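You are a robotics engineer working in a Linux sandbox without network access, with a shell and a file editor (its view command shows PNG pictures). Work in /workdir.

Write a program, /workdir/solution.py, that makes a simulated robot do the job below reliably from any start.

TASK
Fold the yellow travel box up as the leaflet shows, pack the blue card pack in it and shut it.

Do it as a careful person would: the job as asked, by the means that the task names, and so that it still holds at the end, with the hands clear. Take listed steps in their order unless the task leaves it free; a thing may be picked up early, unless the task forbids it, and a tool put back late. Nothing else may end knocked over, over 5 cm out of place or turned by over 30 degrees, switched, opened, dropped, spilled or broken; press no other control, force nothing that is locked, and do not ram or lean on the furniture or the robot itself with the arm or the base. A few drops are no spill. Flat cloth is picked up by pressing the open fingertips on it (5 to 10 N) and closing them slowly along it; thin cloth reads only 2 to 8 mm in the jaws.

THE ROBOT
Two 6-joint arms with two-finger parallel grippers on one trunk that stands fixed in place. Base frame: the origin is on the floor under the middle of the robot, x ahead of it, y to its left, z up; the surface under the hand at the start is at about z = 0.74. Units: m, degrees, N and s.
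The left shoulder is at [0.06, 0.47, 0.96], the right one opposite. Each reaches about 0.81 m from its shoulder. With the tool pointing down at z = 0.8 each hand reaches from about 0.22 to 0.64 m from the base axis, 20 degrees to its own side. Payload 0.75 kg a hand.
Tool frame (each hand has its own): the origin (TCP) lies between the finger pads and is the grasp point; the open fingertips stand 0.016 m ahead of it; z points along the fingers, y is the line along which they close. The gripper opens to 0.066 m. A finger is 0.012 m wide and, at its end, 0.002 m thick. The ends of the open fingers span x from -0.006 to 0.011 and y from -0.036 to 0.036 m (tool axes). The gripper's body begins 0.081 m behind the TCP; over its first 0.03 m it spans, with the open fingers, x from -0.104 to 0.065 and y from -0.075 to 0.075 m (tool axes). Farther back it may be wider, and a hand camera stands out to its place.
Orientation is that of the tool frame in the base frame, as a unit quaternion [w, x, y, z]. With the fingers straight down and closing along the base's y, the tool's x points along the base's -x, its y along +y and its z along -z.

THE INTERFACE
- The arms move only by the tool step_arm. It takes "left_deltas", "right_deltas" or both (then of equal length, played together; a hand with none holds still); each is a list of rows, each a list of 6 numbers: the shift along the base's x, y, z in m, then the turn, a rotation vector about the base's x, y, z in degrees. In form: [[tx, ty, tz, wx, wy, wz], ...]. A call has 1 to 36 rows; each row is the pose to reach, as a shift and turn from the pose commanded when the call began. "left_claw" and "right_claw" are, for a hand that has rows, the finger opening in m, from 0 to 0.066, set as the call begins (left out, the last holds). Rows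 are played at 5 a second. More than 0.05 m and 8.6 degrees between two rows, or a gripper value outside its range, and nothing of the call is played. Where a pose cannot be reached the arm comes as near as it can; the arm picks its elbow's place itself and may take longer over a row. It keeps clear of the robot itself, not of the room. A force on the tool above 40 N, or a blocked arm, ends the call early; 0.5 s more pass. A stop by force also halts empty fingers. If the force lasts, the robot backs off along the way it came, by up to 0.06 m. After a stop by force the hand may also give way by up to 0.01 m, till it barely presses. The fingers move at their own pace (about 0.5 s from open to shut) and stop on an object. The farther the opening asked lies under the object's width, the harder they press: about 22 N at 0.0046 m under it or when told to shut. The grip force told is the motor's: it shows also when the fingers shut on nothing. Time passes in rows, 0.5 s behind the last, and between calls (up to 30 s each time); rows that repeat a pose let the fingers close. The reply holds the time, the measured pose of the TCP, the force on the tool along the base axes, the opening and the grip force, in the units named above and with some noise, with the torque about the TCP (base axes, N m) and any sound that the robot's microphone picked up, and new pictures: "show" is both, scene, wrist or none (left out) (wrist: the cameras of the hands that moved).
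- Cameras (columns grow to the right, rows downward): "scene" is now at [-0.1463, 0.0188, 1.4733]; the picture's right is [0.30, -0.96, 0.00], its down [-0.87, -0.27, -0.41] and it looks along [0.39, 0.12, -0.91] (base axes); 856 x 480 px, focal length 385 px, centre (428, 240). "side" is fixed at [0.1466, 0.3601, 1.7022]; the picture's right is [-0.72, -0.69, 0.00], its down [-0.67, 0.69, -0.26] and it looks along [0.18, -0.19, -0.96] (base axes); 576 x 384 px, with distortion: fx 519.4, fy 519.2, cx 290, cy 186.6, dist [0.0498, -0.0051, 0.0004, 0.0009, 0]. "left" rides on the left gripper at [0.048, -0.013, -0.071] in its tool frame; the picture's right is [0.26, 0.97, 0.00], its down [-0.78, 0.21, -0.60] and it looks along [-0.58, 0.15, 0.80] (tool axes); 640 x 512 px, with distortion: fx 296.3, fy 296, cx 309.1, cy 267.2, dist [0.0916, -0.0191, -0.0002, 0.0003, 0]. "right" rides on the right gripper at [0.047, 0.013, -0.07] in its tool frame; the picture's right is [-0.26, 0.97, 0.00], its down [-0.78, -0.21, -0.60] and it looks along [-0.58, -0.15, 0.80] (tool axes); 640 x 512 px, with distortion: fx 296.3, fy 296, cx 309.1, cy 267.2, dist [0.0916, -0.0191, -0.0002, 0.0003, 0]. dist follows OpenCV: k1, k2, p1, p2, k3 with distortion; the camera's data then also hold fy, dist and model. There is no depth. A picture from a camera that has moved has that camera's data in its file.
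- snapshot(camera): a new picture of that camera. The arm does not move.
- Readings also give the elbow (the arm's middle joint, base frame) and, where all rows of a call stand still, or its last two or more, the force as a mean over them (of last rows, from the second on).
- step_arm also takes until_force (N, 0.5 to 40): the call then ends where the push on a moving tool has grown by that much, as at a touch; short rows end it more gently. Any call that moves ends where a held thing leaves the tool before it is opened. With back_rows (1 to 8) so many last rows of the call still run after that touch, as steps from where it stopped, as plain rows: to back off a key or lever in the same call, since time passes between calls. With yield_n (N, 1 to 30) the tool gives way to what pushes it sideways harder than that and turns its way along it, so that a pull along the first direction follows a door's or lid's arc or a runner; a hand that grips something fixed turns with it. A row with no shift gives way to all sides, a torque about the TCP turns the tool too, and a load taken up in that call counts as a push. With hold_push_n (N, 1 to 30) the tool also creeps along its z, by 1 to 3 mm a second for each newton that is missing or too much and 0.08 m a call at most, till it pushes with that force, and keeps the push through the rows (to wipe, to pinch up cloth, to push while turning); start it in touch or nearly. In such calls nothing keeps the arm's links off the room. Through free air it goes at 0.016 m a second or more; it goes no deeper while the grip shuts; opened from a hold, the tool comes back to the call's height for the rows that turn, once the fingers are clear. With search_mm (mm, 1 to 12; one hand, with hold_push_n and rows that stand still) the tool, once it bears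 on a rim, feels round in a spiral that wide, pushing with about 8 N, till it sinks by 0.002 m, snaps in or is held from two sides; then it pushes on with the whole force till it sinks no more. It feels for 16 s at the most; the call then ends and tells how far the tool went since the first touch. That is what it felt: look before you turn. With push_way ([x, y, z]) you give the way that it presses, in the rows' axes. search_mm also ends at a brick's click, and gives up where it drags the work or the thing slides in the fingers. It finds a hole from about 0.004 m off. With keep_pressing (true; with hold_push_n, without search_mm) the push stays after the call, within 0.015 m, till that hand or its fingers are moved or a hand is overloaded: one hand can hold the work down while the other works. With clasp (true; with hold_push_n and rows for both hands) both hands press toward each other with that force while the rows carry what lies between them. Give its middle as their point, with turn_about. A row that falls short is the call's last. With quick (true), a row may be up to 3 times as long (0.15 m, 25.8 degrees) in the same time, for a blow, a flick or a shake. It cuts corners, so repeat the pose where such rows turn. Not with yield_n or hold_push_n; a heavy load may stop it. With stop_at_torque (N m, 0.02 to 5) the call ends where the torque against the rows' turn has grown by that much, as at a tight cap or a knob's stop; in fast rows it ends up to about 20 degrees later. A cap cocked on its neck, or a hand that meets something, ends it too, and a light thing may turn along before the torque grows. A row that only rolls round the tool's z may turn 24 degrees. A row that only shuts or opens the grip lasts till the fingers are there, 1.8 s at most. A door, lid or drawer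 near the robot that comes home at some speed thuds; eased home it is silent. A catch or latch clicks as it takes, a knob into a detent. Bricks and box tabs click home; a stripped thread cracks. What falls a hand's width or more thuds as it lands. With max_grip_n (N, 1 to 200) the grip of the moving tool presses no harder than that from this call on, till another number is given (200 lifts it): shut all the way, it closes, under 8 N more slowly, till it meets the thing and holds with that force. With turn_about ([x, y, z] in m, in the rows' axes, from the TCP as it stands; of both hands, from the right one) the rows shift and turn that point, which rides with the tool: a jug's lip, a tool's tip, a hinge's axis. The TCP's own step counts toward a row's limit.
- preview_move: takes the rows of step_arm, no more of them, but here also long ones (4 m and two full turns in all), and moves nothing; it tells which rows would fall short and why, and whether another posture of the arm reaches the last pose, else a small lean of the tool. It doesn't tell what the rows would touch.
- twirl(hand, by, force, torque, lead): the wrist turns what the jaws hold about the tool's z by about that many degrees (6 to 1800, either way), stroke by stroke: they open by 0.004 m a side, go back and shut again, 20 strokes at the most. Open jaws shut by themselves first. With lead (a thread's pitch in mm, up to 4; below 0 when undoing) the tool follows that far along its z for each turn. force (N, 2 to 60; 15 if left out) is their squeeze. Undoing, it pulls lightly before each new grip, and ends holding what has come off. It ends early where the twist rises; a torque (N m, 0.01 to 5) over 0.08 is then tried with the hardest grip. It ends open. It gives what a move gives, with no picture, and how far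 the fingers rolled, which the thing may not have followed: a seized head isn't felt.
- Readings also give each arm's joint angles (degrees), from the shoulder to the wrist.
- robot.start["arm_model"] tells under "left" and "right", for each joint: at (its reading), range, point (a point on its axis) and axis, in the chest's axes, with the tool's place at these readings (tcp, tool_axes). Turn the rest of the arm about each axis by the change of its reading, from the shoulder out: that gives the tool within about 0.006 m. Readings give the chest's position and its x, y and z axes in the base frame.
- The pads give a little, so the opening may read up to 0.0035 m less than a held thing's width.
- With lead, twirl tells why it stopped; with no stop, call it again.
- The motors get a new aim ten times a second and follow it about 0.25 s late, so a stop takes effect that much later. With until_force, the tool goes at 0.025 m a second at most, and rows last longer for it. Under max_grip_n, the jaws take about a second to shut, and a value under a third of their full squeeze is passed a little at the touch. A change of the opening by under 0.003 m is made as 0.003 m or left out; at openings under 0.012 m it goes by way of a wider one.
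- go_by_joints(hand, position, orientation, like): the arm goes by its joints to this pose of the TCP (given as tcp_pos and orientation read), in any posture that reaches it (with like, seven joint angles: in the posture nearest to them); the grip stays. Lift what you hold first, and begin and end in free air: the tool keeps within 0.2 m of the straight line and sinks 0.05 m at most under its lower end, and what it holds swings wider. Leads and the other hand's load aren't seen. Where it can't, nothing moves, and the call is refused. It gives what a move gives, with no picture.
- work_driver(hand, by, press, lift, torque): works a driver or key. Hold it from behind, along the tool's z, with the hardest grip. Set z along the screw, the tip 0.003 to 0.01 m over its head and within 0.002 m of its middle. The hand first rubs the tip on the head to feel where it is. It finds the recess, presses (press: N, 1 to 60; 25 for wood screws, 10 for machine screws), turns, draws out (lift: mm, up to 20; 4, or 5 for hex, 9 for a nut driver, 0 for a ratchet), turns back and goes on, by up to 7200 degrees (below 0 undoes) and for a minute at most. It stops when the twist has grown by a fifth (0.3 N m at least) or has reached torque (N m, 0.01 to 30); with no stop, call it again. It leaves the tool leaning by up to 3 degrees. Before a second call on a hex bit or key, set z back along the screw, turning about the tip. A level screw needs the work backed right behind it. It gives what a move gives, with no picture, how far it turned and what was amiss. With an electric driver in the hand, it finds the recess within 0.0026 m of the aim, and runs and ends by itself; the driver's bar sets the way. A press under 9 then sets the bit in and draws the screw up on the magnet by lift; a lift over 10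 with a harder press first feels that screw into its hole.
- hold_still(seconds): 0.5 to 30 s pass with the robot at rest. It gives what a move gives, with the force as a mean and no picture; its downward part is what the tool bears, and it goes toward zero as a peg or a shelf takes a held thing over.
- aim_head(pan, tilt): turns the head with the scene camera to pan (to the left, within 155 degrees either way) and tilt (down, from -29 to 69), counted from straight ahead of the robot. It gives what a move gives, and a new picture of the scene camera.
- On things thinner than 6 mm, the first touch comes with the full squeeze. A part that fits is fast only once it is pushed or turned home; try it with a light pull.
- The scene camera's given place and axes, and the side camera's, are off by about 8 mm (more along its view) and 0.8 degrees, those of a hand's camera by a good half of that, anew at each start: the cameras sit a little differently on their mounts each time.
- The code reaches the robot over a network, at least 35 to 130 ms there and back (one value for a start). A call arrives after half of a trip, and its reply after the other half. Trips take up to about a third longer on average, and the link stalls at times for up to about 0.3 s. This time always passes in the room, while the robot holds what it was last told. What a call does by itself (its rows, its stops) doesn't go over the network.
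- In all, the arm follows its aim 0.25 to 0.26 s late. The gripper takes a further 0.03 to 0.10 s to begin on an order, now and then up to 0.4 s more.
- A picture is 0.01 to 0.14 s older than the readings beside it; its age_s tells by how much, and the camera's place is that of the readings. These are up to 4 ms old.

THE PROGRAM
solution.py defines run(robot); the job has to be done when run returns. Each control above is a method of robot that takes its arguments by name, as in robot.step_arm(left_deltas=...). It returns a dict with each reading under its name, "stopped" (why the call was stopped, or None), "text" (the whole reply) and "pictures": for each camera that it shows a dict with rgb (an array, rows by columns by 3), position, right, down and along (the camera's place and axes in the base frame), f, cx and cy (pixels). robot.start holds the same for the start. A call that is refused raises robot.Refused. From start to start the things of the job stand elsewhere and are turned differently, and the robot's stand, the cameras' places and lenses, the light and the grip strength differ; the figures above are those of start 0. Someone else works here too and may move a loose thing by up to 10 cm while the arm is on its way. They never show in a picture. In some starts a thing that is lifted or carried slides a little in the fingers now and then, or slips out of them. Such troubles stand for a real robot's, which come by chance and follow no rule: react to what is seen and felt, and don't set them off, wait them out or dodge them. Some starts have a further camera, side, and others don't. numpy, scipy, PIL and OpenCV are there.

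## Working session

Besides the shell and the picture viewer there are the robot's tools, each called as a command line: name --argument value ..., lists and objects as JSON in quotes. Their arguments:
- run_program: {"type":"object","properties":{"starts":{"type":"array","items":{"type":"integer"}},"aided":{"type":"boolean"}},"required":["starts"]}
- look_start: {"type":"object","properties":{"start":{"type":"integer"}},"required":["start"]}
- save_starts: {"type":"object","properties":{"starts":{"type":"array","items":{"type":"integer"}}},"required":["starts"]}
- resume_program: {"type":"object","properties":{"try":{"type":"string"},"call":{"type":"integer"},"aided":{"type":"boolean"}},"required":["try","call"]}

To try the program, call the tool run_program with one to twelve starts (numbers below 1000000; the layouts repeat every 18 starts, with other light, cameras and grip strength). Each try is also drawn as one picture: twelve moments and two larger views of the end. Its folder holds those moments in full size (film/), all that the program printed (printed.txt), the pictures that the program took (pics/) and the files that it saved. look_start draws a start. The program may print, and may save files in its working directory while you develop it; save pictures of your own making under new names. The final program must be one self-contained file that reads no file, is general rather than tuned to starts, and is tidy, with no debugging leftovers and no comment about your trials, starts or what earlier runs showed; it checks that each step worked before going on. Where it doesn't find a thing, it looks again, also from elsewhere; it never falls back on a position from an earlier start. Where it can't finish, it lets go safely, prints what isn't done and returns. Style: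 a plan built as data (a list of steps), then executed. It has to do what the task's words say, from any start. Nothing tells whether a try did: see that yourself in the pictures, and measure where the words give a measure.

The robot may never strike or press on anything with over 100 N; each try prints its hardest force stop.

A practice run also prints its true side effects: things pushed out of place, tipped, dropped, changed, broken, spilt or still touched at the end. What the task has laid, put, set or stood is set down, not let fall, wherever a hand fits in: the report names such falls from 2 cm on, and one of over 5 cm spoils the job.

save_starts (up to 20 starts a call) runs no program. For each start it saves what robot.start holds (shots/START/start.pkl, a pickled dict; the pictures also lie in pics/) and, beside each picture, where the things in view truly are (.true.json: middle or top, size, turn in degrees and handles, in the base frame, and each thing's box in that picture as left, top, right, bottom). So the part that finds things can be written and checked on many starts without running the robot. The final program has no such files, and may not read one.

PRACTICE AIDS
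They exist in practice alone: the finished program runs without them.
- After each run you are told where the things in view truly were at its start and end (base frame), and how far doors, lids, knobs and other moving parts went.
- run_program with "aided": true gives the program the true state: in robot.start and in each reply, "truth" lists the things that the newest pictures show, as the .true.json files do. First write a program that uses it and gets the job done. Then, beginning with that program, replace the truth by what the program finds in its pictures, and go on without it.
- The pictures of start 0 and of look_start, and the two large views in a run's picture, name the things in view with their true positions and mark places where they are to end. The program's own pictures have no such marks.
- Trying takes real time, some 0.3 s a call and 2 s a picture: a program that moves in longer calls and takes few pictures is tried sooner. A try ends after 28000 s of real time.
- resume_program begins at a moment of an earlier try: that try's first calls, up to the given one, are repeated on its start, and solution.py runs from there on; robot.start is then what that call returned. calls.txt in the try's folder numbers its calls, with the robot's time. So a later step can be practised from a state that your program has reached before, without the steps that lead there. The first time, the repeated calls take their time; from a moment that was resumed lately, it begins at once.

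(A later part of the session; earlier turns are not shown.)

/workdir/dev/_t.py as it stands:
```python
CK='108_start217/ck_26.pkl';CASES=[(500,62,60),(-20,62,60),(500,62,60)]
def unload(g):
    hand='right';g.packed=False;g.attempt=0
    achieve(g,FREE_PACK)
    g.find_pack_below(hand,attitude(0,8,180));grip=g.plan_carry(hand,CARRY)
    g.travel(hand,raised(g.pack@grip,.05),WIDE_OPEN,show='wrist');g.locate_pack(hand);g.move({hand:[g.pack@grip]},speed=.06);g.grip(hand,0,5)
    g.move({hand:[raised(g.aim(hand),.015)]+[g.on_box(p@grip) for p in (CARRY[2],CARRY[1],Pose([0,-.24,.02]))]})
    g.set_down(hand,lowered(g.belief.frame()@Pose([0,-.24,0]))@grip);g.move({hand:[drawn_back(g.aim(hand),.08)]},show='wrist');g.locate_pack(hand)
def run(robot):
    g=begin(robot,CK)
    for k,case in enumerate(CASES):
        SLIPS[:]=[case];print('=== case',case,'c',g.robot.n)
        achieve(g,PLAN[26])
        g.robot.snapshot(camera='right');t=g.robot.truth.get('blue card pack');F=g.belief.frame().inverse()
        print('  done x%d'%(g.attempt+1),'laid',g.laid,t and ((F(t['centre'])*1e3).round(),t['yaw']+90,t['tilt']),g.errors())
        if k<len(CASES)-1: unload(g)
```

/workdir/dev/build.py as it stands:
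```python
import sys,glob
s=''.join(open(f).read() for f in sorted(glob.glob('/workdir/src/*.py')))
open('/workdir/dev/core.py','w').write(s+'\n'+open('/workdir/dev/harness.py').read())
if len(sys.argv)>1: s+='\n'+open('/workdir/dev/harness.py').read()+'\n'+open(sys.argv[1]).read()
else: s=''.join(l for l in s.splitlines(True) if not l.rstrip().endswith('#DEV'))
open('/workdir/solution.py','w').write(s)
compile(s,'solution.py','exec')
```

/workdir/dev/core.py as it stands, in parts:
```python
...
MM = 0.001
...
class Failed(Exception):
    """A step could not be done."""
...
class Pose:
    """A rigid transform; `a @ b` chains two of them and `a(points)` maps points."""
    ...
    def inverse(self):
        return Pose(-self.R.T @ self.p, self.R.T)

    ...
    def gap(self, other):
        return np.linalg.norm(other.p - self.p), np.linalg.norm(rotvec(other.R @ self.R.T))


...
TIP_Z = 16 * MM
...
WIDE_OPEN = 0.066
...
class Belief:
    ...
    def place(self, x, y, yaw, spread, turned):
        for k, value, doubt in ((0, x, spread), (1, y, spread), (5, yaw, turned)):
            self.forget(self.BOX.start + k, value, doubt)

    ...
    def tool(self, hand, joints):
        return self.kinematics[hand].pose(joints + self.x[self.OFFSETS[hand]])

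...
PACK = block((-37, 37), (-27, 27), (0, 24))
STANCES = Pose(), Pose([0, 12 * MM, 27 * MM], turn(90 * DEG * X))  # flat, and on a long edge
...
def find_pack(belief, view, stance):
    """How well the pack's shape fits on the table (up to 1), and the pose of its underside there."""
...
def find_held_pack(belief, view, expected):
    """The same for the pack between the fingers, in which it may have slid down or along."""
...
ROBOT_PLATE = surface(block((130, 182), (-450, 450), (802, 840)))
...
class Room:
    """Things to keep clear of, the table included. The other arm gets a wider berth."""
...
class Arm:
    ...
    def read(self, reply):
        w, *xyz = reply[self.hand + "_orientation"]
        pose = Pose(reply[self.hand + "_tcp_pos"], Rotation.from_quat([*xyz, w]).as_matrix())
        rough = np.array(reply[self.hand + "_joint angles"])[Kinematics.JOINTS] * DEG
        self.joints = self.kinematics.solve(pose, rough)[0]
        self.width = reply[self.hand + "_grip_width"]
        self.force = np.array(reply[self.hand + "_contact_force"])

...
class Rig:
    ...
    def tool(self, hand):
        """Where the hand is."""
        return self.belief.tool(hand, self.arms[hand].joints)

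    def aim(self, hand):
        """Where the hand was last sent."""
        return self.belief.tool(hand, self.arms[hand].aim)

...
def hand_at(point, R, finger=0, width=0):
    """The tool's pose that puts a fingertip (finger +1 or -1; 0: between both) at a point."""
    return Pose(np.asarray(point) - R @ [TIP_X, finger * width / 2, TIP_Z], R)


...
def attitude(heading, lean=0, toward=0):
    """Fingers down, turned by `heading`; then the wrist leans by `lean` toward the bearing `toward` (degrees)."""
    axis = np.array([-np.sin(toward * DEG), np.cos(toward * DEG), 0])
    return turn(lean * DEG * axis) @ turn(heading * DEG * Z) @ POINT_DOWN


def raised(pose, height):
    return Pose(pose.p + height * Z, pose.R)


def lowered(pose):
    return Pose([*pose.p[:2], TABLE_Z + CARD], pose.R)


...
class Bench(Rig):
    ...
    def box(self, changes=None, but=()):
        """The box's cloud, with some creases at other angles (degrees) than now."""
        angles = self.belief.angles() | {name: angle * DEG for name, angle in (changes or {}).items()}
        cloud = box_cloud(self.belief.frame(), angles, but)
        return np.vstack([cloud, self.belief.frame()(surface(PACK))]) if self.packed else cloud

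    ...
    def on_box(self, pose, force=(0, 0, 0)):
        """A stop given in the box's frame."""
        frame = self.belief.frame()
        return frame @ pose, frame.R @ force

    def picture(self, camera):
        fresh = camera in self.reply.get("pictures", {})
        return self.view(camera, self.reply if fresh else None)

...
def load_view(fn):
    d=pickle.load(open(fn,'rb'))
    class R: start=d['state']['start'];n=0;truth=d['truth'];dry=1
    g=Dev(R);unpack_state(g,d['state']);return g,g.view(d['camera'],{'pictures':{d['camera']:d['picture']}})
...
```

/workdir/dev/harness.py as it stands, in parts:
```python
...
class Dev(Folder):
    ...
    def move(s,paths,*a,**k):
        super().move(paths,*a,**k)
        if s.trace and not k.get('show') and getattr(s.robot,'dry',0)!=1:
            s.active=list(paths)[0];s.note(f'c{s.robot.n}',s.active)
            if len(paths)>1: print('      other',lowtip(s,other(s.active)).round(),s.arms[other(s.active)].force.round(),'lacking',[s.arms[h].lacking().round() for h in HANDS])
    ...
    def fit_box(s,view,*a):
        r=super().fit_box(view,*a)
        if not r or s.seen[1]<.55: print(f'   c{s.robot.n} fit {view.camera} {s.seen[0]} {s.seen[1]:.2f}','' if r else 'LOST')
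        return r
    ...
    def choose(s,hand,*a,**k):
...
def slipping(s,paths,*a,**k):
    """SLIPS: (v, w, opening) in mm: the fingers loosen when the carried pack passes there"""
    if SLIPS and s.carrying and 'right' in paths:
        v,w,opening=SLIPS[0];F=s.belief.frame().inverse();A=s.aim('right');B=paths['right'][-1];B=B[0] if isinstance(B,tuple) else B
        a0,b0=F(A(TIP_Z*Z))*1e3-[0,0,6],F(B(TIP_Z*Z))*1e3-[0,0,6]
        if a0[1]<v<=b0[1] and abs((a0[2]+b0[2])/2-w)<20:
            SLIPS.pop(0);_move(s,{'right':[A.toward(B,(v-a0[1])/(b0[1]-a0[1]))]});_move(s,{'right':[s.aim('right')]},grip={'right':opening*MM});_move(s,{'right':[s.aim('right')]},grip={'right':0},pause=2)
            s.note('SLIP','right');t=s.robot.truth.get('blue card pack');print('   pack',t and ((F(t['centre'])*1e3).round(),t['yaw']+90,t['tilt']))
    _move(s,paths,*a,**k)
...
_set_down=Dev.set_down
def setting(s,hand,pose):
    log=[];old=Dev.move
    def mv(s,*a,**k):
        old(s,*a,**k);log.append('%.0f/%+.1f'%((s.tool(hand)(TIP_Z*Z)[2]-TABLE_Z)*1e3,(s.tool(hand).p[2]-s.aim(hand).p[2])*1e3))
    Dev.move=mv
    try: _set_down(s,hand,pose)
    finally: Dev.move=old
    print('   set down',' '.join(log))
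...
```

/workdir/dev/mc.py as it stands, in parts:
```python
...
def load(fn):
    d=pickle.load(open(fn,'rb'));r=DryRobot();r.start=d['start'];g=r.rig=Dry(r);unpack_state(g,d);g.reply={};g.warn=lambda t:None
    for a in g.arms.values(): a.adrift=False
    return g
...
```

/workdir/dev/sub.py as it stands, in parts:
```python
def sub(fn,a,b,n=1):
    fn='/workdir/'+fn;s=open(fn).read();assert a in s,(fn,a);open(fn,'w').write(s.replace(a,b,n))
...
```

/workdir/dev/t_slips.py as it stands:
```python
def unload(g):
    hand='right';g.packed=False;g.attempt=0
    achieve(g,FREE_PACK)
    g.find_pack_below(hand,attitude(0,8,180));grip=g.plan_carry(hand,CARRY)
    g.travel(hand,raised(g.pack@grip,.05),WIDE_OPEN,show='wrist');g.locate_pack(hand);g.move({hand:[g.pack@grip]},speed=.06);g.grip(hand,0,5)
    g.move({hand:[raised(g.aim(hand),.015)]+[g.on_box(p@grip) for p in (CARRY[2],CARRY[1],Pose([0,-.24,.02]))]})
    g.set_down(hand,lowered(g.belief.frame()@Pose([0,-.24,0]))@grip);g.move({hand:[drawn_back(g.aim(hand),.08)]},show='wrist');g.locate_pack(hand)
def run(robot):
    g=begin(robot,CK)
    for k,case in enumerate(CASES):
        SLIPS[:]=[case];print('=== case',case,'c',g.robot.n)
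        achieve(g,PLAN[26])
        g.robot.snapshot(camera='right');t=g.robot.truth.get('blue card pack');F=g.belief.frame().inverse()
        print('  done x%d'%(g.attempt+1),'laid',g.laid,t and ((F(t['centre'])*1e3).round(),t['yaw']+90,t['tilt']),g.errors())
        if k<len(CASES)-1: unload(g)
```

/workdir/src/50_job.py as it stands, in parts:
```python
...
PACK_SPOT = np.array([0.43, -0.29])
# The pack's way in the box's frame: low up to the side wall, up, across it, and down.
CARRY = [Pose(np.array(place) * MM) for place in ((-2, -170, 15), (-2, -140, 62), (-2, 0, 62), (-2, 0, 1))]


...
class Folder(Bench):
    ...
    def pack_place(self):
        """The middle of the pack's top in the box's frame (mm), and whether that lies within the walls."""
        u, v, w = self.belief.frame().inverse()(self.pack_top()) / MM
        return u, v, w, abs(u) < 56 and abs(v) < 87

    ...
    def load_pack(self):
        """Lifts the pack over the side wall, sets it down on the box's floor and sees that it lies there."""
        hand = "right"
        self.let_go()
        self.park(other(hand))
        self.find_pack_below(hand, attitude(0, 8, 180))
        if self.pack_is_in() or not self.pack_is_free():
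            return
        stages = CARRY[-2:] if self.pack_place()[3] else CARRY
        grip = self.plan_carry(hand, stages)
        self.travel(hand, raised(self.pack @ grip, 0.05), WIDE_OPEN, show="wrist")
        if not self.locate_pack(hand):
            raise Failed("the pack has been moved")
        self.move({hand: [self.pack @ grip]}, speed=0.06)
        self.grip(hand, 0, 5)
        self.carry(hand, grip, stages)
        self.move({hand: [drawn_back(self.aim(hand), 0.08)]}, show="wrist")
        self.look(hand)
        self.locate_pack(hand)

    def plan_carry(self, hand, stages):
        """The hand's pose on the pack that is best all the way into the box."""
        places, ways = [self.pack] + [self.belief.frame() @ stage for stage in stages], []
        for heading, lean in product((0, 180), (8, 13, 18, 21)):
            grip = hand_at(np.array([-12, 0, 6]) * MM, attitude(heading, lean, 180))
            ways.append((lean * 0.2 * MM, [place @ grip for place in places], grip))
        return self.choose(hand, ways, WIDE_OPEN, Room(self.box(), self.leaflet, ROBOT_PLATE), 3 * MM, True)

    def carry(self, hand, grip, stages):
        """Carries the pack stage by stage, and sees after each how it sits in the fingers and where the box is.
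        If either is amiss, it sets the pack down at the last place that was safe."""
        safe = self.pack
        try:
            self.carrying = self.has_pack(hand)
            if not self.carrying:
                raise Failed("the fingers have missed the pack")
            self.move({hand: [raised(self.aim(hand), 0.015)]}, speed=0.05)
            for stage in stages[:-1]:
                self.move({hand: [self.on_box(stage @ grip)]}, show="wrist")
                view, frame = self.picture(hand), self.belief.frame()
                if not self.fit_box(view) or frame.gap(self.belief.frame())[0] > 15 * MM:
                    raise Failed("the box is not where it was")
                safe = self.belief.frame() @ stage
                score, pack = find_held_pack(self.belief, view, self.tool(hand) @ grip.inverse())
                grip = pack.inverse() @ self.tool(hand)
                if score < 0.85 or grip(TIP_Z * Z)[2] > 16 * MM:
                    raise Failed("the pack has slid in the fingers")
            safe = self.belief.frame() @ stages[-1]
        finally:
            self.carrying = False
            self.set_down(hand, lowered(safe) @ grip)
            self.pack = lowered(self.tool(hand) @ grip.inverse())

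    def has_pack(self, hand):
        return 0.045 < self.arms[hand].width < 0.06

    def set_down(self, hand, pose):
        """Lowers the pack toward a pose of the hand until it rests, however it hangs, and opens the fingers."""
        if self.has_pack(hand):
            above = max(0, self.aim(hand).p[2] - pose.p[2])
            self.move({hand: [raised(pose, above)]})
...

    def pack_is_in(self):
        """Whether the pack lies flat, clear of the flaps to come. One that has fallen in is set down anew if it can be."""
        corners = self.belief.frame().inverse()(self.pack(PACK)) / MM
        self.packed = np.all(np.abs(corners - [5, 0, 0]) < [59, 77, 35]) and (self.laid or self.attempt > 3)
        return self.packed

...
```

resume_program --try "108_start217" --call 286 --aided true

```text
start 217: the program ran to its end; ended at 1048 s after 102 calls; force stops 0; side effects: travel cards was dropped, not set down; blue card pack was let fall 5 cm into its place; picture: runs/116_start217/film.png
truly, at the start (base frame, m): yellow travel box middle [0.344, 0.162, 0.741], turned -84.0 degrees; blue card pack middle [0.366, -0.159, 0.752], turned -93.0 degrees; yellow travel box inside top [0.348, 0.162, 0.742], turned -84.0 degrees; yellow travel box left back ear middle [0.41, 0.282, 0.741], turned to 0.0 degrees (shut 90.0, open 0.0); yellow travel box left lid wing middle [0.493, 0.277, 0.741], turned to 0.0 degrees (shut 90.0, open 0.0); yellow travel box left wall top middle [0.329, 0.301, 0.741], turned to 0.0 degrees (shut 90.0, open 0.0); yellow travel box left outer wall middle [0.332, 0.275, 0.741], turned to -0.0 degrees (shut 90.0, open 0.0); yellow travel box left inner wall middle [0.326, 0.326, 0.741], turned to 0.0 degrees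 (shut 90.0, open 0.0); yellow travel box back wall middle [0.423, 0.17, 0.741], turned to -0.0 degrees (shut 90.0, open 0.0); yellow travel box lid middle [0.501, 0.178, 0.741], turned to -0.0 degrees (shut 90.0, open 0.0); yellow travel box right front ear middle [0.278, 0.041, 0.741], turned to -0.0 degrees (shut 90.0, open 0.0); yellow travel box left front ear middle [0.254, 0.265, 0.741], turned to -0.0 degrees (shut 90.0, open 0.0); yellow travel box right inner wall middle [0.361, -0.003, 0.741], turned to 0.0 degrees (shut 90.0, open 0.0); yellow travel box right wall top middle [0.358, 0.022, 0.741], turned to 0.0 degrees (shut 90.0, open 0.0); yellow travel box right outer wall middle [0.355, 0.048, 0.741], turned to 0.0 degrees (shut 90.0, open 0.0); yellow travel box tuck flap middle [0.576, 0.185, 0.741], turned to -0.0 degrees (shut 90.0, open 0.0)
truly, at the end (base frame, m): yellow travel box middle [0.359, 0.021, 0.741], turned -90.0 degrees; blue card pack middle [0.355, 0.016, 0.754], turned -90.0 degrees; yellow travel box inside top [0.363, 0.021, 0.742], turned -90.0 degrees; yellow travel box front wall middle [0.303, 0.021, 0.764], turned to 89.5 degrees (shut 90.0, open 0.0); yellow travel box right wall top middle [0.359, -0.068, 0.788], turned to 87.6 degrees (shut 90.0, open 0.0); yellow travel box lid middle [0.437, 0.02, 0.838], turned to -22.6 degrees (shut 90.0, open 0.0); yellow travel box left wall top middle [0.36, 0.109, 0.788], turned to 88.2 degrees (shut 90.0, open 0.0); yellow travel box right front ear middle [0.327, -0.068, 0.763], turned to 89.5 degrees (shut 90.0, open 0.0); yellow travel box right inner wall middle [0.359, -0.065, 0.765], turned to 91.5 degrees (shut 90.0, open 0.0); yellow travel box back wall middle [0.415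, 0.02, 0.765], turned to 89.4 degrees (shut 90.0, open 0.0); yellow travel box right outer wall middle [0.359, -0.07, 0.765], turned to 89.4 degrees (shut 90.0, open 0.0); yellow travel box left front ear middle [0.328, 0.109, 0.763], turned to 89.5 degrees (shut 90.0, open 0.0); yellow travel box left inner wall middle [0.36, 0.107, 0.765], turned to 92.1 degrees (shut 90.0, open 0.0); yellow travel box left outer wall middle [0.36, 0.112, 0.765], turned to 89.5 degrees (shut 90.0, open 0.0); yellow travel box left back ear middle [0.392, 0.109, 0.763], turned to 89.5 degrees (shut 90.0, open 0.0); yellow travel box right lid wing middle [0.438, -0.079, 0.841], turned to 0.1 degrees (shut 90.0, open 0.0)
truly, parts that move: yellow travel box left back ear turns from 90 (shut) to 0 (open) degrees: 0 at the start, 0 to 89.5 on the way, 89.5 at the end; yellow travel box left lid wing turns from 90 (shut) to 0 (open) degrees: 0 at the start, 0 to 16.4 on the way, 16.4 at the end; yellow travel box left wall top turns from 90 (shut) to 0 (open) degrees: 0 at the start, 0 to 88.3 on the way, 88.2 at the end; yellow travel box left outer wall turns from 90 (shut) to 0 (open) degrees: -0 at the start, -0 to 89.5 on the way, 89.5 at the end; yellow travel box left inner wall turns from 90 (shut) to 0 (open) degrees: 0 at the start, 0 to 92.2 on the way, 92.1 at the end; yellow travel box back wall turns from 90 (shut) to 0 (open) degrees: -0 at the start, -0 to 89.4 on the way, 89.4 at the end; yellow travel box lid turns from 90 (shut) to 0 (open) degrees: -0 at the start, -22.6 to -0 on the way, -22.6 at the end; yellow travel box right front ear turns from 90 (shut) to 0 (open) degrees: -0 at the start, -0 to 89.5 on the way, 89.5 at the end
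=== case (500, 62, 60) c 286
   set down 65/-0.6 53/-3.9 45/-3.5 35/-4.1 26/-4.1 16/-5.8 7/-5.4 5/+1.2 5/+0.2 6/+0.8
  done x1 laid True (array([-6., -6., 13.]), -1.0, 0) box 359 26 -1 lid=-23(-28!) li=92 lw=16 ri=92
   set down 26/-0.8 17/-2.9 12/-1.8 5/-1.8 5/-0.5 5/-0.6
   c320 pack right False [ 360. -215.] [0.353, -0.219, 0.752]
=== case (-20, 62, 60) c 320
[0] SLIP r: tip [-21. -20.  64.] f [-2. -4.  0.] w0  box 358 23 0 t0 back=89 front=90 lbe=90 lfe=90 li=92 lo=90 lt=88 lw=16 lid=-23 ri=92 ro=89 rt=88
   pack (array([ -8., -26.,  13.]), 0.0, 0)
   set down 65/-0.5
Trying to put the pack in the box: the pack has slid in the fingers.
   recovered: pack [  8. -22.  -1.] true (array([ -6., -26.,  13.]), 0.0, 0) box 358 23 0 lid=-23 li=92 lw=16 ri=92
   set down 67/-1.6 57/-4.0 50/-2.5 41/-3.2 33/-3.9 24/-4.2 15/-5.0 8/-4.0 7/+2.5 7/+0.0 6/-0.7
  done x2 laid True (array([-8., -6., 13.]), 0.0, 0) box 358 22 0 lid=-23 li=92 lw=16 ri=92
   set down 26/-1.3 18/-2.5 12/-1.4 5/-1.7 5/-0.6 4/-1.1
   c368 pack right False [ 359. -220.] [0.353, -0.224, 0.752]
=== case (500, 62, 60) c 368
   set down 64/-1.5 54/-3.7 43/-5.6 35/-6.1 26/-6.3 20/-3.8 11/-4.3 7/+0.1 7/-0.5 6/-0.8
  done x1 laid True (array([-7., -8., 13.]), 0.0, 0) box 359 21 0 lid=-23 li=92 ri=92
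```

```bash
cd /workdir; cat > /tmp/ed.py <<'EOF'
import sys,re
sys.path.insert(0,'/workdir/dev')
from sub import *
s=open('src/50_job.py').read()
a=s.index('    def plan_carry(');b=s.index('    def pack_is_in(')
s=s[:a]+'''    def plan_carry(self, hand, stages):
        """The hand's pose on the pack that is best all the way into the box."""
        places, ways = [self.belief.frame() @ place for stage in stages for place in stage], []
        places = [self.pack, *places, lowered(places[-1])]
        for heading, lean in product((0, 180), (8, 13, 18, 21)):
            grip = hand_at(np.array([-12, 0, 6]) * MM, attitude(heading, lean, 180))
            ways.append((lean * 0.2 * MM, [place @ grip for place in places], grip))
        return self.choose(hand, ways, WIDE_OPEN, Room(self.box(), self.leaflet, ROBOT_PLATE), 3 * MM, True)

    def carry(self, hand, grip, stages):
        """Carries the pack stage by stage, and sees after each how it sits in the fingers and where the box is.
        It sets the pack down at the end, or sooner, if either is amiss, at the last place that was safe."""
        safe = raised(self.pack, 0.015)
        try:
            self.carrying = self.has_pack(hand)
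            if not self.carrying:
                raise Failed("the fingers have missed the pack")
            self.move({hand: [safe @ grip]}, speed=0.05)
            for stage in stages:
                self.move({hand: [self.on_box(place @ grip) for place in stage]}, show="wrist")
                view, frame = self.picture(hand), self.belief.frame()
                if not self.fit_box(view) or frame.gap(self.belief.frame())[0] > 15 * MM:
                    raise Failed("the box is not where it was")
                safe = self.belief.frame() @ stage[-1]
                score, pack = find_held_pack(self.belief, view, self.tool(hand) @ grip.inverse())
                grip = pack.inverse() @ self.tool(hand)
                if score < 0.85 or grip(TIP_Z * Z)[2] > 16 * MM:
                    raise Failed("the pack has slid in the fingers")
        finally:
            self.carrying = False
            self.set_down(hand, safe, grip)

    def has_pack(self, hand):
        return 0.045 < self.arms[hand].width < 0.06

    def set_down(self, hand, place, grip):
        """Takes the pack to a place in the air, lowers it until it rests, however it hangs, and opens the fingers."""
        if self.has_pack(hand):
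            here, pose, height = self.aim(hand), place @ grip, place.p[2] - lowered(place).p[2]
            self.move({hand: [raised(here, max(0, pose.p[2] - here.p[2])), pose]})
            for depth in np.linspace(0, height, 2 + int(height / (9 * MM)))[1:]:
                self.move({hand: [(raised(pose, -depth), -3 * Z)]}, speed=0.04)
                if self.tool(hand).p[2] > self.aim(hand).p[2] + 2 * MM:
                    break
            self.move({hand: [self.tool(hand)]})
        self.pack, self.laid = lowered(self.tool(hand) @ grip.inverse()), self.has_pack(hand)
        self.grip(hand, WIDE_OPEN)

'''+s[b:]
open('src/50_job.py','w').write(s)
sub('src/50_job.py','''# The pack's way in the box's frame: low up to the side wall, up, across it, and down.
CARRY = [Pose(np.array(place) * MM) for place in ((-2, -170, 15), (-2, -140, 62), (-2, 0, 62), (-2, 0, 1))]
''','''# The pack's way in the box's frame, stage by stage: low up to the side wall, up, and across it. Or just within the box.
CARRY_IN, CARRY_WITHIN = ([[Pose(np.array([-2, v, w]) * MM) for v, w in stage] for stage in stages] for stages in (
    [[(-170, 15)], [(-140, 62)], [(-52, 62), (-40, 48), (0, 36)]], [[(0, 15)]]))
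''')
sub('src/50_job.py','stages = CARRY[-2:] if self.pack_place()[3] else CARRY','stages = CARRY_WITHIN if self.pack_place()[3] else CARRY_IN')
sub('dev/harness.py','def setting(s,hand,pose):','def setting(s,hand,*a):')
sub('dev/harness.py','_set_down(s,hand,pose)','_set_down(s,hand,*a)')
sub('dev/harness.py',"A=s.aim('right');B=paths['right'][-1];","A=s.aim('right');B=paths['right'][0];")
sub('dev/t_slips.py','grip=g.plan_carry(hand,CARRY)','grip=g.plan_carry(hand,CARRY_IN)')
sub('dev/t_slips.py','(CARRY[2],CARRY[1],Pose([0,-.24,.02]))','(Pose([0,0,.062]),Pose([0,-.14,.062]),Pose([0,-.24,.02]))')
sub('dev/t_slips.py','g.set_down(hand,lowered(g.belief.frame()@Pose([0,-.24,0]))@grip)','g.set_down(hand,g.belief.frame()@Pose([0,-.24,0.02]),grip)')
EOF
python3 /tmp/ed.py; ls runs/103_start227/ck_2*; python3 -c "
import pickle;print(pickle.load(open('runs/103_start227/ck_25.pkl','rb'))['n'])"
{ echo "CK='103_start227/ck_25.pkl';CASES=[(500,62,60),(-92,62,60),(-78,62,60),(-105,62,60),(-60,62,60)]"; cat dev/t_slips.py; } > dev/_t.py; python3 dev/build.py dev/_t.py
```

```text
runs/103_start227/ck_20.pkl
runs/103_start227/ck_21.pkl
runs/103_start227/ck_22.pkl
runs/103_start227/ck_23.pkl
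runs/103_start227/ck_24.pkl
runs/103_start227/ck_25.pkl
runs/103_start227/ck_26.pkl
runs/103_start227/ck_27.pkl
runs/103_start227/ck_28.pkl
runs/103_start227/ck_29.pkl
296
```

resume_program --try "103_start227" --call 296 --aided true

```text
start 227: the program ran to its end; ended at 1490 s after 313 calls; force stops 0; side effects: none; picture: runs/117_start227/film.png
truly, at the start (base frame, m): yellow travel box middle [0.426, 0.14, 0.741], turned -52.0 degrees; blue card pack middle [0.419, -0.144, 0.752], turned -61.0 degrees; yellow travel box inside top [0.429, 0.142, 0.742], turned -52.0 degrees; yellow travel box right front ear middle [0.434, 0.003, 0.741], turned to -0.0 degrees (shut 90.0, open 0.0); yellow travel box right inner wall middle [0.528, 0.01, 0.741], turned to 0.0 degrees (shut 90.0, open 0.0); yellow travel box right wall top middle [0.513, 0.03, 0.741], turned to 0.0 degrees (shut 90.0, open 0.0); yellow travel box left outer wall middle [0.355, 0.23, 0.741], turned to -0.0 degrees (shut 90.0, open 0.0); yellow travel box left wall top middle [0.339, 0.25, 0.741], turned to 0.0 degrees (shut 90.0, open 0.0); yellow travel box right outer wall middle [0.497, 0.05, 0.741], turned to 0.0 degrees (shut 90.0, open 0.0); yellow travel box left inner wall middle [0.323, 0.27, 0.741], turned to 0.0 degrees (shut 90.0, open 0.0); yellow travel box left back ear middle [0.417, 0.277, 0.741], turned to 0.0 degrees (shut 90.0, open 0.0); yellow travel box front wall middle [0.364, 0.091, 0.741], turned to 0.0 degrees (shut 90.0, open 0.0); yellow travel box left front ear middle [0.295, 0.18, 0.741], turned to -0.0 degrees (shut 90.0, open 0.0); yellow travel box back wall middle [0.488, 0.189, 0.741], turned to -0.0 degrees (shut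 90.0, open 0.0); yellow travel box left lid wing middle [0.49, 0.318, 0.741], turned to 0.0 degrees (shut 90.0, open 0.0); yellow travel box lid middle [0.55, 0.238, 0.741], turned to -0.0 degrees (shut 90.0, open 0.0)
truly, at the end (base frame, m): yellow travel box middle [0.361, 0.046, 0.741], turned -91.0 degrees; blue card pack middle [0.356, 0.046, 0.754], turned 89.0 degrees; yellow travel box inside top [0.365, 0.046, 0.742], turned -91.0 degrees; yellow travel box front wall middle [0.305, 0.047, 0.764], turned to 89.5 degrees (shut 90.0, open 0.0); yellow travel box lid middle [0.437, 0.045, 0.839], turned to -21.6 degrees (shut 90.0, open 0.0); yellow travel box right wall top middle [0.359, -0.042, 0.788], turned to 87.9 degrees (shut 90.0, open 0.0); yellow travel box left wall top middle [0.363, 0.135, 0.788], turned to 87.9 degrees (shut 90.0, open 0.0); yellow travel box back wall middle [0.417, 0.045, 0.765], turned to 90.0 degrees (shut 90.0, open 0.0); yellow travel box right front ear middle [0.328, -0.042, 0.763], turned to 89.5 degrees (shut 90.0, open 0.0); yellow travel box right inner wall middle [0.359, -0.04, 0.765], turned to 91.2 degrees (shut 90.0, open 0.0); yellow travel box left front ear middle [0.331, 0.136, 0.763], turned to 89.5 degrees (shut 90.0, open 0.0); yellow travel box left inner wall middle [0.362, 0.133, 0.765], turned to 92.1 degrees (shut 90.0, open 0.0); yellow travel box right outer wall middle [0.359, -0.045, 0.765], turned to 89.4 degrees (shut 90.0, open 0.0); yellow travel box left outer wall middle [0.363, 0.137, 0.765], turned to 89.4 degrees (shut 90.0, open 0.0); yellow travel box right back ear middle [0.391, -0.043, 0.763], turned to 89.5 degrees (shut 90.0, open 0.0); yellow travel box left back ear middle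 [0.394, 0.134, 0.763], turned to 89.5 degrees (shut 90.0, open 0.0)
truly, parts that move: yellow travel box right front ear turns from 90 (shut) to 0 (open) degrees: -0 at the start, -23.3 to 152.1 on the way, 89.5 at the end; yellow travel box right inner wall turns from 90 (shut) to 0 (open) degrees: 0 at the start, 0 to 106.3 on the way, 91.2 at the end; yellow travel box right wall top turns from 90 (shut) to 0 (open) degrees: 0 at the start, -0.3 to 100.8 on the way, 87.9 at the end; yellow travel box left outer wall turns from 90 (shut) to 0 (open) degrees: -0 at the start, -0 to 90.5 on the way, 89.4 at the end; yellow travel box left wall top turns from 90 (shut) to 0 (open) degrees: 0 at the start, -0.4 to 101.6 on the way, 87.9 at the end; yellow travel box right outer wall turns from 90 (shut) to 0 (open) degrees: 0 at the start, -0.2 to 90.5 on the way, 89.4 at the end; yellow travel box left inner wall turns from 90 (shut) to 0 (open) degrees: 0 at the start, 0 to 106.7 on the way, 92.1 at the end; yellow travel box left back ear turns from 90 (shut) to 0 (open) degrees: 0 at the start, -23.3 to 151.8 on the way, 89.5 at the end
 put the pack in the box: the pack has slid in the fingers.
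   c351 pack scene False [363. -68.] [0.358, -0.081, 0.767]
   recovered: pack [ -1. -97.  26.] true (array([  -7., -109.,   26.]), 180.0, 90) box 361 26 0 li=92 lw=17 ri=92
   c360 pack right False [ 362. -108.] [0.358, -0.113, 0.752]
   c369 pack right False [ 362. -155.] [0.358, -0.159, 0.752]
   set down 42/-0.0 31/-2.8 22/-2.8 12/-3.7 7/+0.0 7/+0.0 7/-0.6
  done x2 laid True (array([-5., -3., 13.]), 181.0, 180) box 362 27 1 lid=-22 li=92 ri=92
   set down 26/-0.7 18/-1.9 12/-1.3 6/-1.3 6/-0.0 6/-0.1
=== case (-78, 62, 60) c 398
[1] SLIP r: tip [-21. -79.  67.] f [ 0. -1. -1.] w0  box 362 23 1 t0 front=90
   pack (array([ -6., -28.,  13.]), 1.0, 0)
   set down 43/+1.0
Trying to put the pack in the box: the pack has slid in the fingers.
   recovered: pack [  9. -25.  -1.] true (array([ -5., -28.,  13.]), 1.0, 0) box 362 23 1 li=92 lw=17 ri=92
   c435 fit right 32 0.40 
   set down 18/-3.1 8/-5.9 6/-0.8 6/-0.0 6/-0.8
  done x2 laid True (array([-9., -2., 13.]), 1.0, 0) box 361 35 1 lid=-22 li=92 ri=92
   set down 25/-1.0 17/-2.5 12/-1.4 6/-1.5 6/+0.5 6/+0.4
=== case (-105, 62, 60) c 454
[2] SLIP r: tip [ -20. -105.   67.] f [-1. -2.  1.] w0  box 360 33 1 t0 
   pack (array([  -7., -161.,   11.]), 181.0, 180)
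   set down 42/-0.1
Trying to put the pack in the box: the pack has slid in the fingers.
   c470 pack scene False [ 366. -125.] [0.361, -0.126, 0.752]
   recovered: pack [  -0. -161.   -1.] true (array([  -5., -161.,   11.]), 181.0, 180) box 360 33 1 lid=-22 li=92 lw=17 ri=92
   c480 pack right False [ 365. -169.] [0.361, -0.173, 0.752]
   set down 41/-1.2 31/-2.4 21/-3.5 12/-3.7 7/-0.5 7/-0.0 7/-0.0
  done x3 laid True (array([-6., -6., 13.]), 181.0, 180) box 361 33 1 lid=-22 li=92 ri=92
   set down 26/-0.1 18/-2.4 12/-1.3 6/-1.5 5/-0.3 5/-0.8
=== case (-60, 62, 60) c 509
[3] SLIP r: tip [-19. -62.  67.] f [ 0. -0.  0.] w0  box 360 28 1 t0 
   pack (array([ -4., -62.,  28.]), 181.0, 139)
   set down 43/+0.7
Trying to put the pack in the box: the pack has slid in the fingers.
   c525 pack scene False [379. -27.] [0.36, -0.029, 0.769]
   recovered: pack [ 16. -58.  -1.] true (array([ -4., -59.,  28.]), 181.0, 139) box 360 28 1 li=92 lw=17 ri=92
   c537 pack right False [365.   7.] [0.364, 0.005, 0.754]
   c580 pack right False [370.   9.] [0.365, 0.009, 0.754]
   set down 22/+0.8 12/-2.3 7/-0.1 7/-0.0 7/+0.1
  done x3 laid True (array([-6., -3., 13.]), 179.0, 180) box 361 46 -1 lid=-22 li=92
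```

```bash
cd /workdir; cut -c1-150 runs/117_start227/printed.txt | head -12; cat > /tmp/t.py <<'EOF'
import sys;sys.path.insert(0,'/workdir/dev')
from core import *
for n in ('525','526'):
  g,v=load_view(glob.glob(f'/workdir/runs/117_start227/views/{n}*')[0])
  for s in STANCES:
    q,p=find_pack(g.belief,v,s);print(n,round(q,2),(p(PACK).mean(0)*1e3).round())
EOF
python3 /tmp/t.py; ls runs/117_start227/views | tail -22 | tr '\n' ' '
```

```text
=== case (500, 62, 60) c 296
   set down 40/-2.8 27/-7.2 19/-6.5 13/-4.2 8/-0.3 7/-0.4 7/-1.0
  done x1 laid True (array([-6., -4., 13.]), 1.0, 0) box 361 25 1 lid=-22(-26!) li=92 ri=92
   set down 26/-0.2 18/-1.9 11/-2.1 5/-1.7 5/-0.2 5/-0.5
=== case (-92, 62, 60) c 335
[0] SLIP r: tip [-21. -92.  68.] f [-2. -3.  1.] w0  box 361 26 0 t0 back=90 front=89 lfe=90 li=92 lt=88 lid=-22 rbe=90 rfe=90 ri=92 ro=89 rt=88
   pack (array([  -8., -108.,   26.]), 180.0, 90)
   set down 42/-0.0
Trying to put the pack in the box: the pack has slid in the fingers.
   c351 pack scene False [363. -68.] [0.358, -0.081, 0.767]
   recovered: pack [ -1. -97.  26.] true (array([  -7., -109.,   26.]), 180.0, 90) box 361 26 0 li=92 lw=17 ri=92
   c360 pack right False [ 362. -108.] [0.358, -0.113, 0.752]
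525 0.9 [379. -27. 752.]
525 0.67 [369. -28. 767.]
526 0.85 [363. -25. 752.]
526 0.61 [356. -24. 767.]
541_right.pkl 542_left.pkl 552_right.pkl 554_right.pkl 556_right.pkl 557_left.pkl 567_right.pkl 569_right.pkl 571_left.pkl 573_right.pkl 577_left.pkl 577_right.pkl 580_right.pkl 581_right.pkl 582_right.pkl 583_left.pkl 593_right.pkl 595_right.pkl 597_right.pkl 598_right.pkl 602_right.pkl 608_right.pkl 
```

```bash
cd /workdir; python3 dev/wrap.py; python3 dev/build.py; awk 'length>120{print FILENAME": "FNR": "length}' solution.py; python3 -m pyflakes solution.py 2>&1 | head; grep -n "DEV" solution.py; wc solution.py; grep -n "CARRY_IN, CARRY_WITHIN" -B2 -A3 solution.py; grep -n "def pack_is_in" -A6 solution.py; grep -n "FREE_PACK" solution.py
```

```text
solution.py: 1957: 123
python3.13: No module named pyflakes
  2247  13687 114493 solution.py
1360-PACK_SPOT = np.array([0.43, -0.29])
1361-# The pack's way in the box's frame, stage by stage: low up to the side wall, up, and across it. Or just within the box.
1362:CARRY_IN, CARRY_WITHIN = ([[Pose(np.array([-2, v, w]) * MM) for v, w in stage] for stage in stages] for stages in (
1363-    [[(-170, 15)], [(-140, 62)], [(-52, 62), (-40, 48), (0, 36)]], [[(0, 15)]]))
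1364-
1365-
1956:    def pack_is_in(self):
1957-        """Whether the pack lies flat, clear of the flaps to come. One that has fallen in is set down anew if it can be."""
1958-        corners = self.belief.frame().inverse()(self.pack(PACK)) / MM
1959-        self.packed = np.all(np.abs(corners - [5, 0, 0]) < [59, 77, 35]) and (self.laid or self.attempt > 3)
1960-        return self.packed
1961-
1962-    def squeeze_wing(self, hand, holds):
2175:FREE_PACK = Step("make room round the pack", "free_pack", (), Folder.pack_is_free, optional=True)
2195:    Step("put the pack in the box", "load_pack", (), Folder.pack_is_in, CLOSE_SPOT, tries=7, needs=(FREE_PACK,)),
```

```bash
cd /workdir; cat > /tmp/ed.py <<'EOF'
import sys,re
sys.path.insert(0,'/workdir/dev')
from sub import *
sub('src/50_job.py','''# The pack's way in the box's frame, stage by stage: low up to the side wall, up, and across it. Or just within the box.
CARRY_IN, CARRY_WITHIN = ([[Pose(np.array([-2, v, w]) * MM) for v, w in stage] for stage in stages] for stages in (
    [[(-170, 15)], [(-140, 62)], [(-52, 62), (-40, 48), (0, 36)]], [[(0, 15)]]))
''','''

def pack_way(*stages):
    """The pack's poses in the box's frame, stage by stage, from its places (v, w in mm)."""
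    return [[Pose(np.array([-2, v, w]) * MM) for v, w in stage] for stage in stages]


CARRY_IN = pack_way([(-170, 15)], [(-140, 62)], [(-52, 62), (-40, 48), (0, 36)])
CARRY_WITHIN = pack_way([(0, 15)])
''')
sub('src/50_job.py','''"""Whether the pack lies flat, clear of the flaps to come. One that has fallen in is set down anew if it can be."""''','''"""Whether the pack lies flat, clear of the flaps to come. One that fell in is first picked up and set down."""''')
EOF
python3 /tmp/ed.py; python3 dev/wrap.py; python3 dev/build.py; awk 'length>120{print FILENAME": "FNR": "length}' solution.py; cp solution.py final_v2.py; cp -r src src_v9
```

```text
(no output)
```

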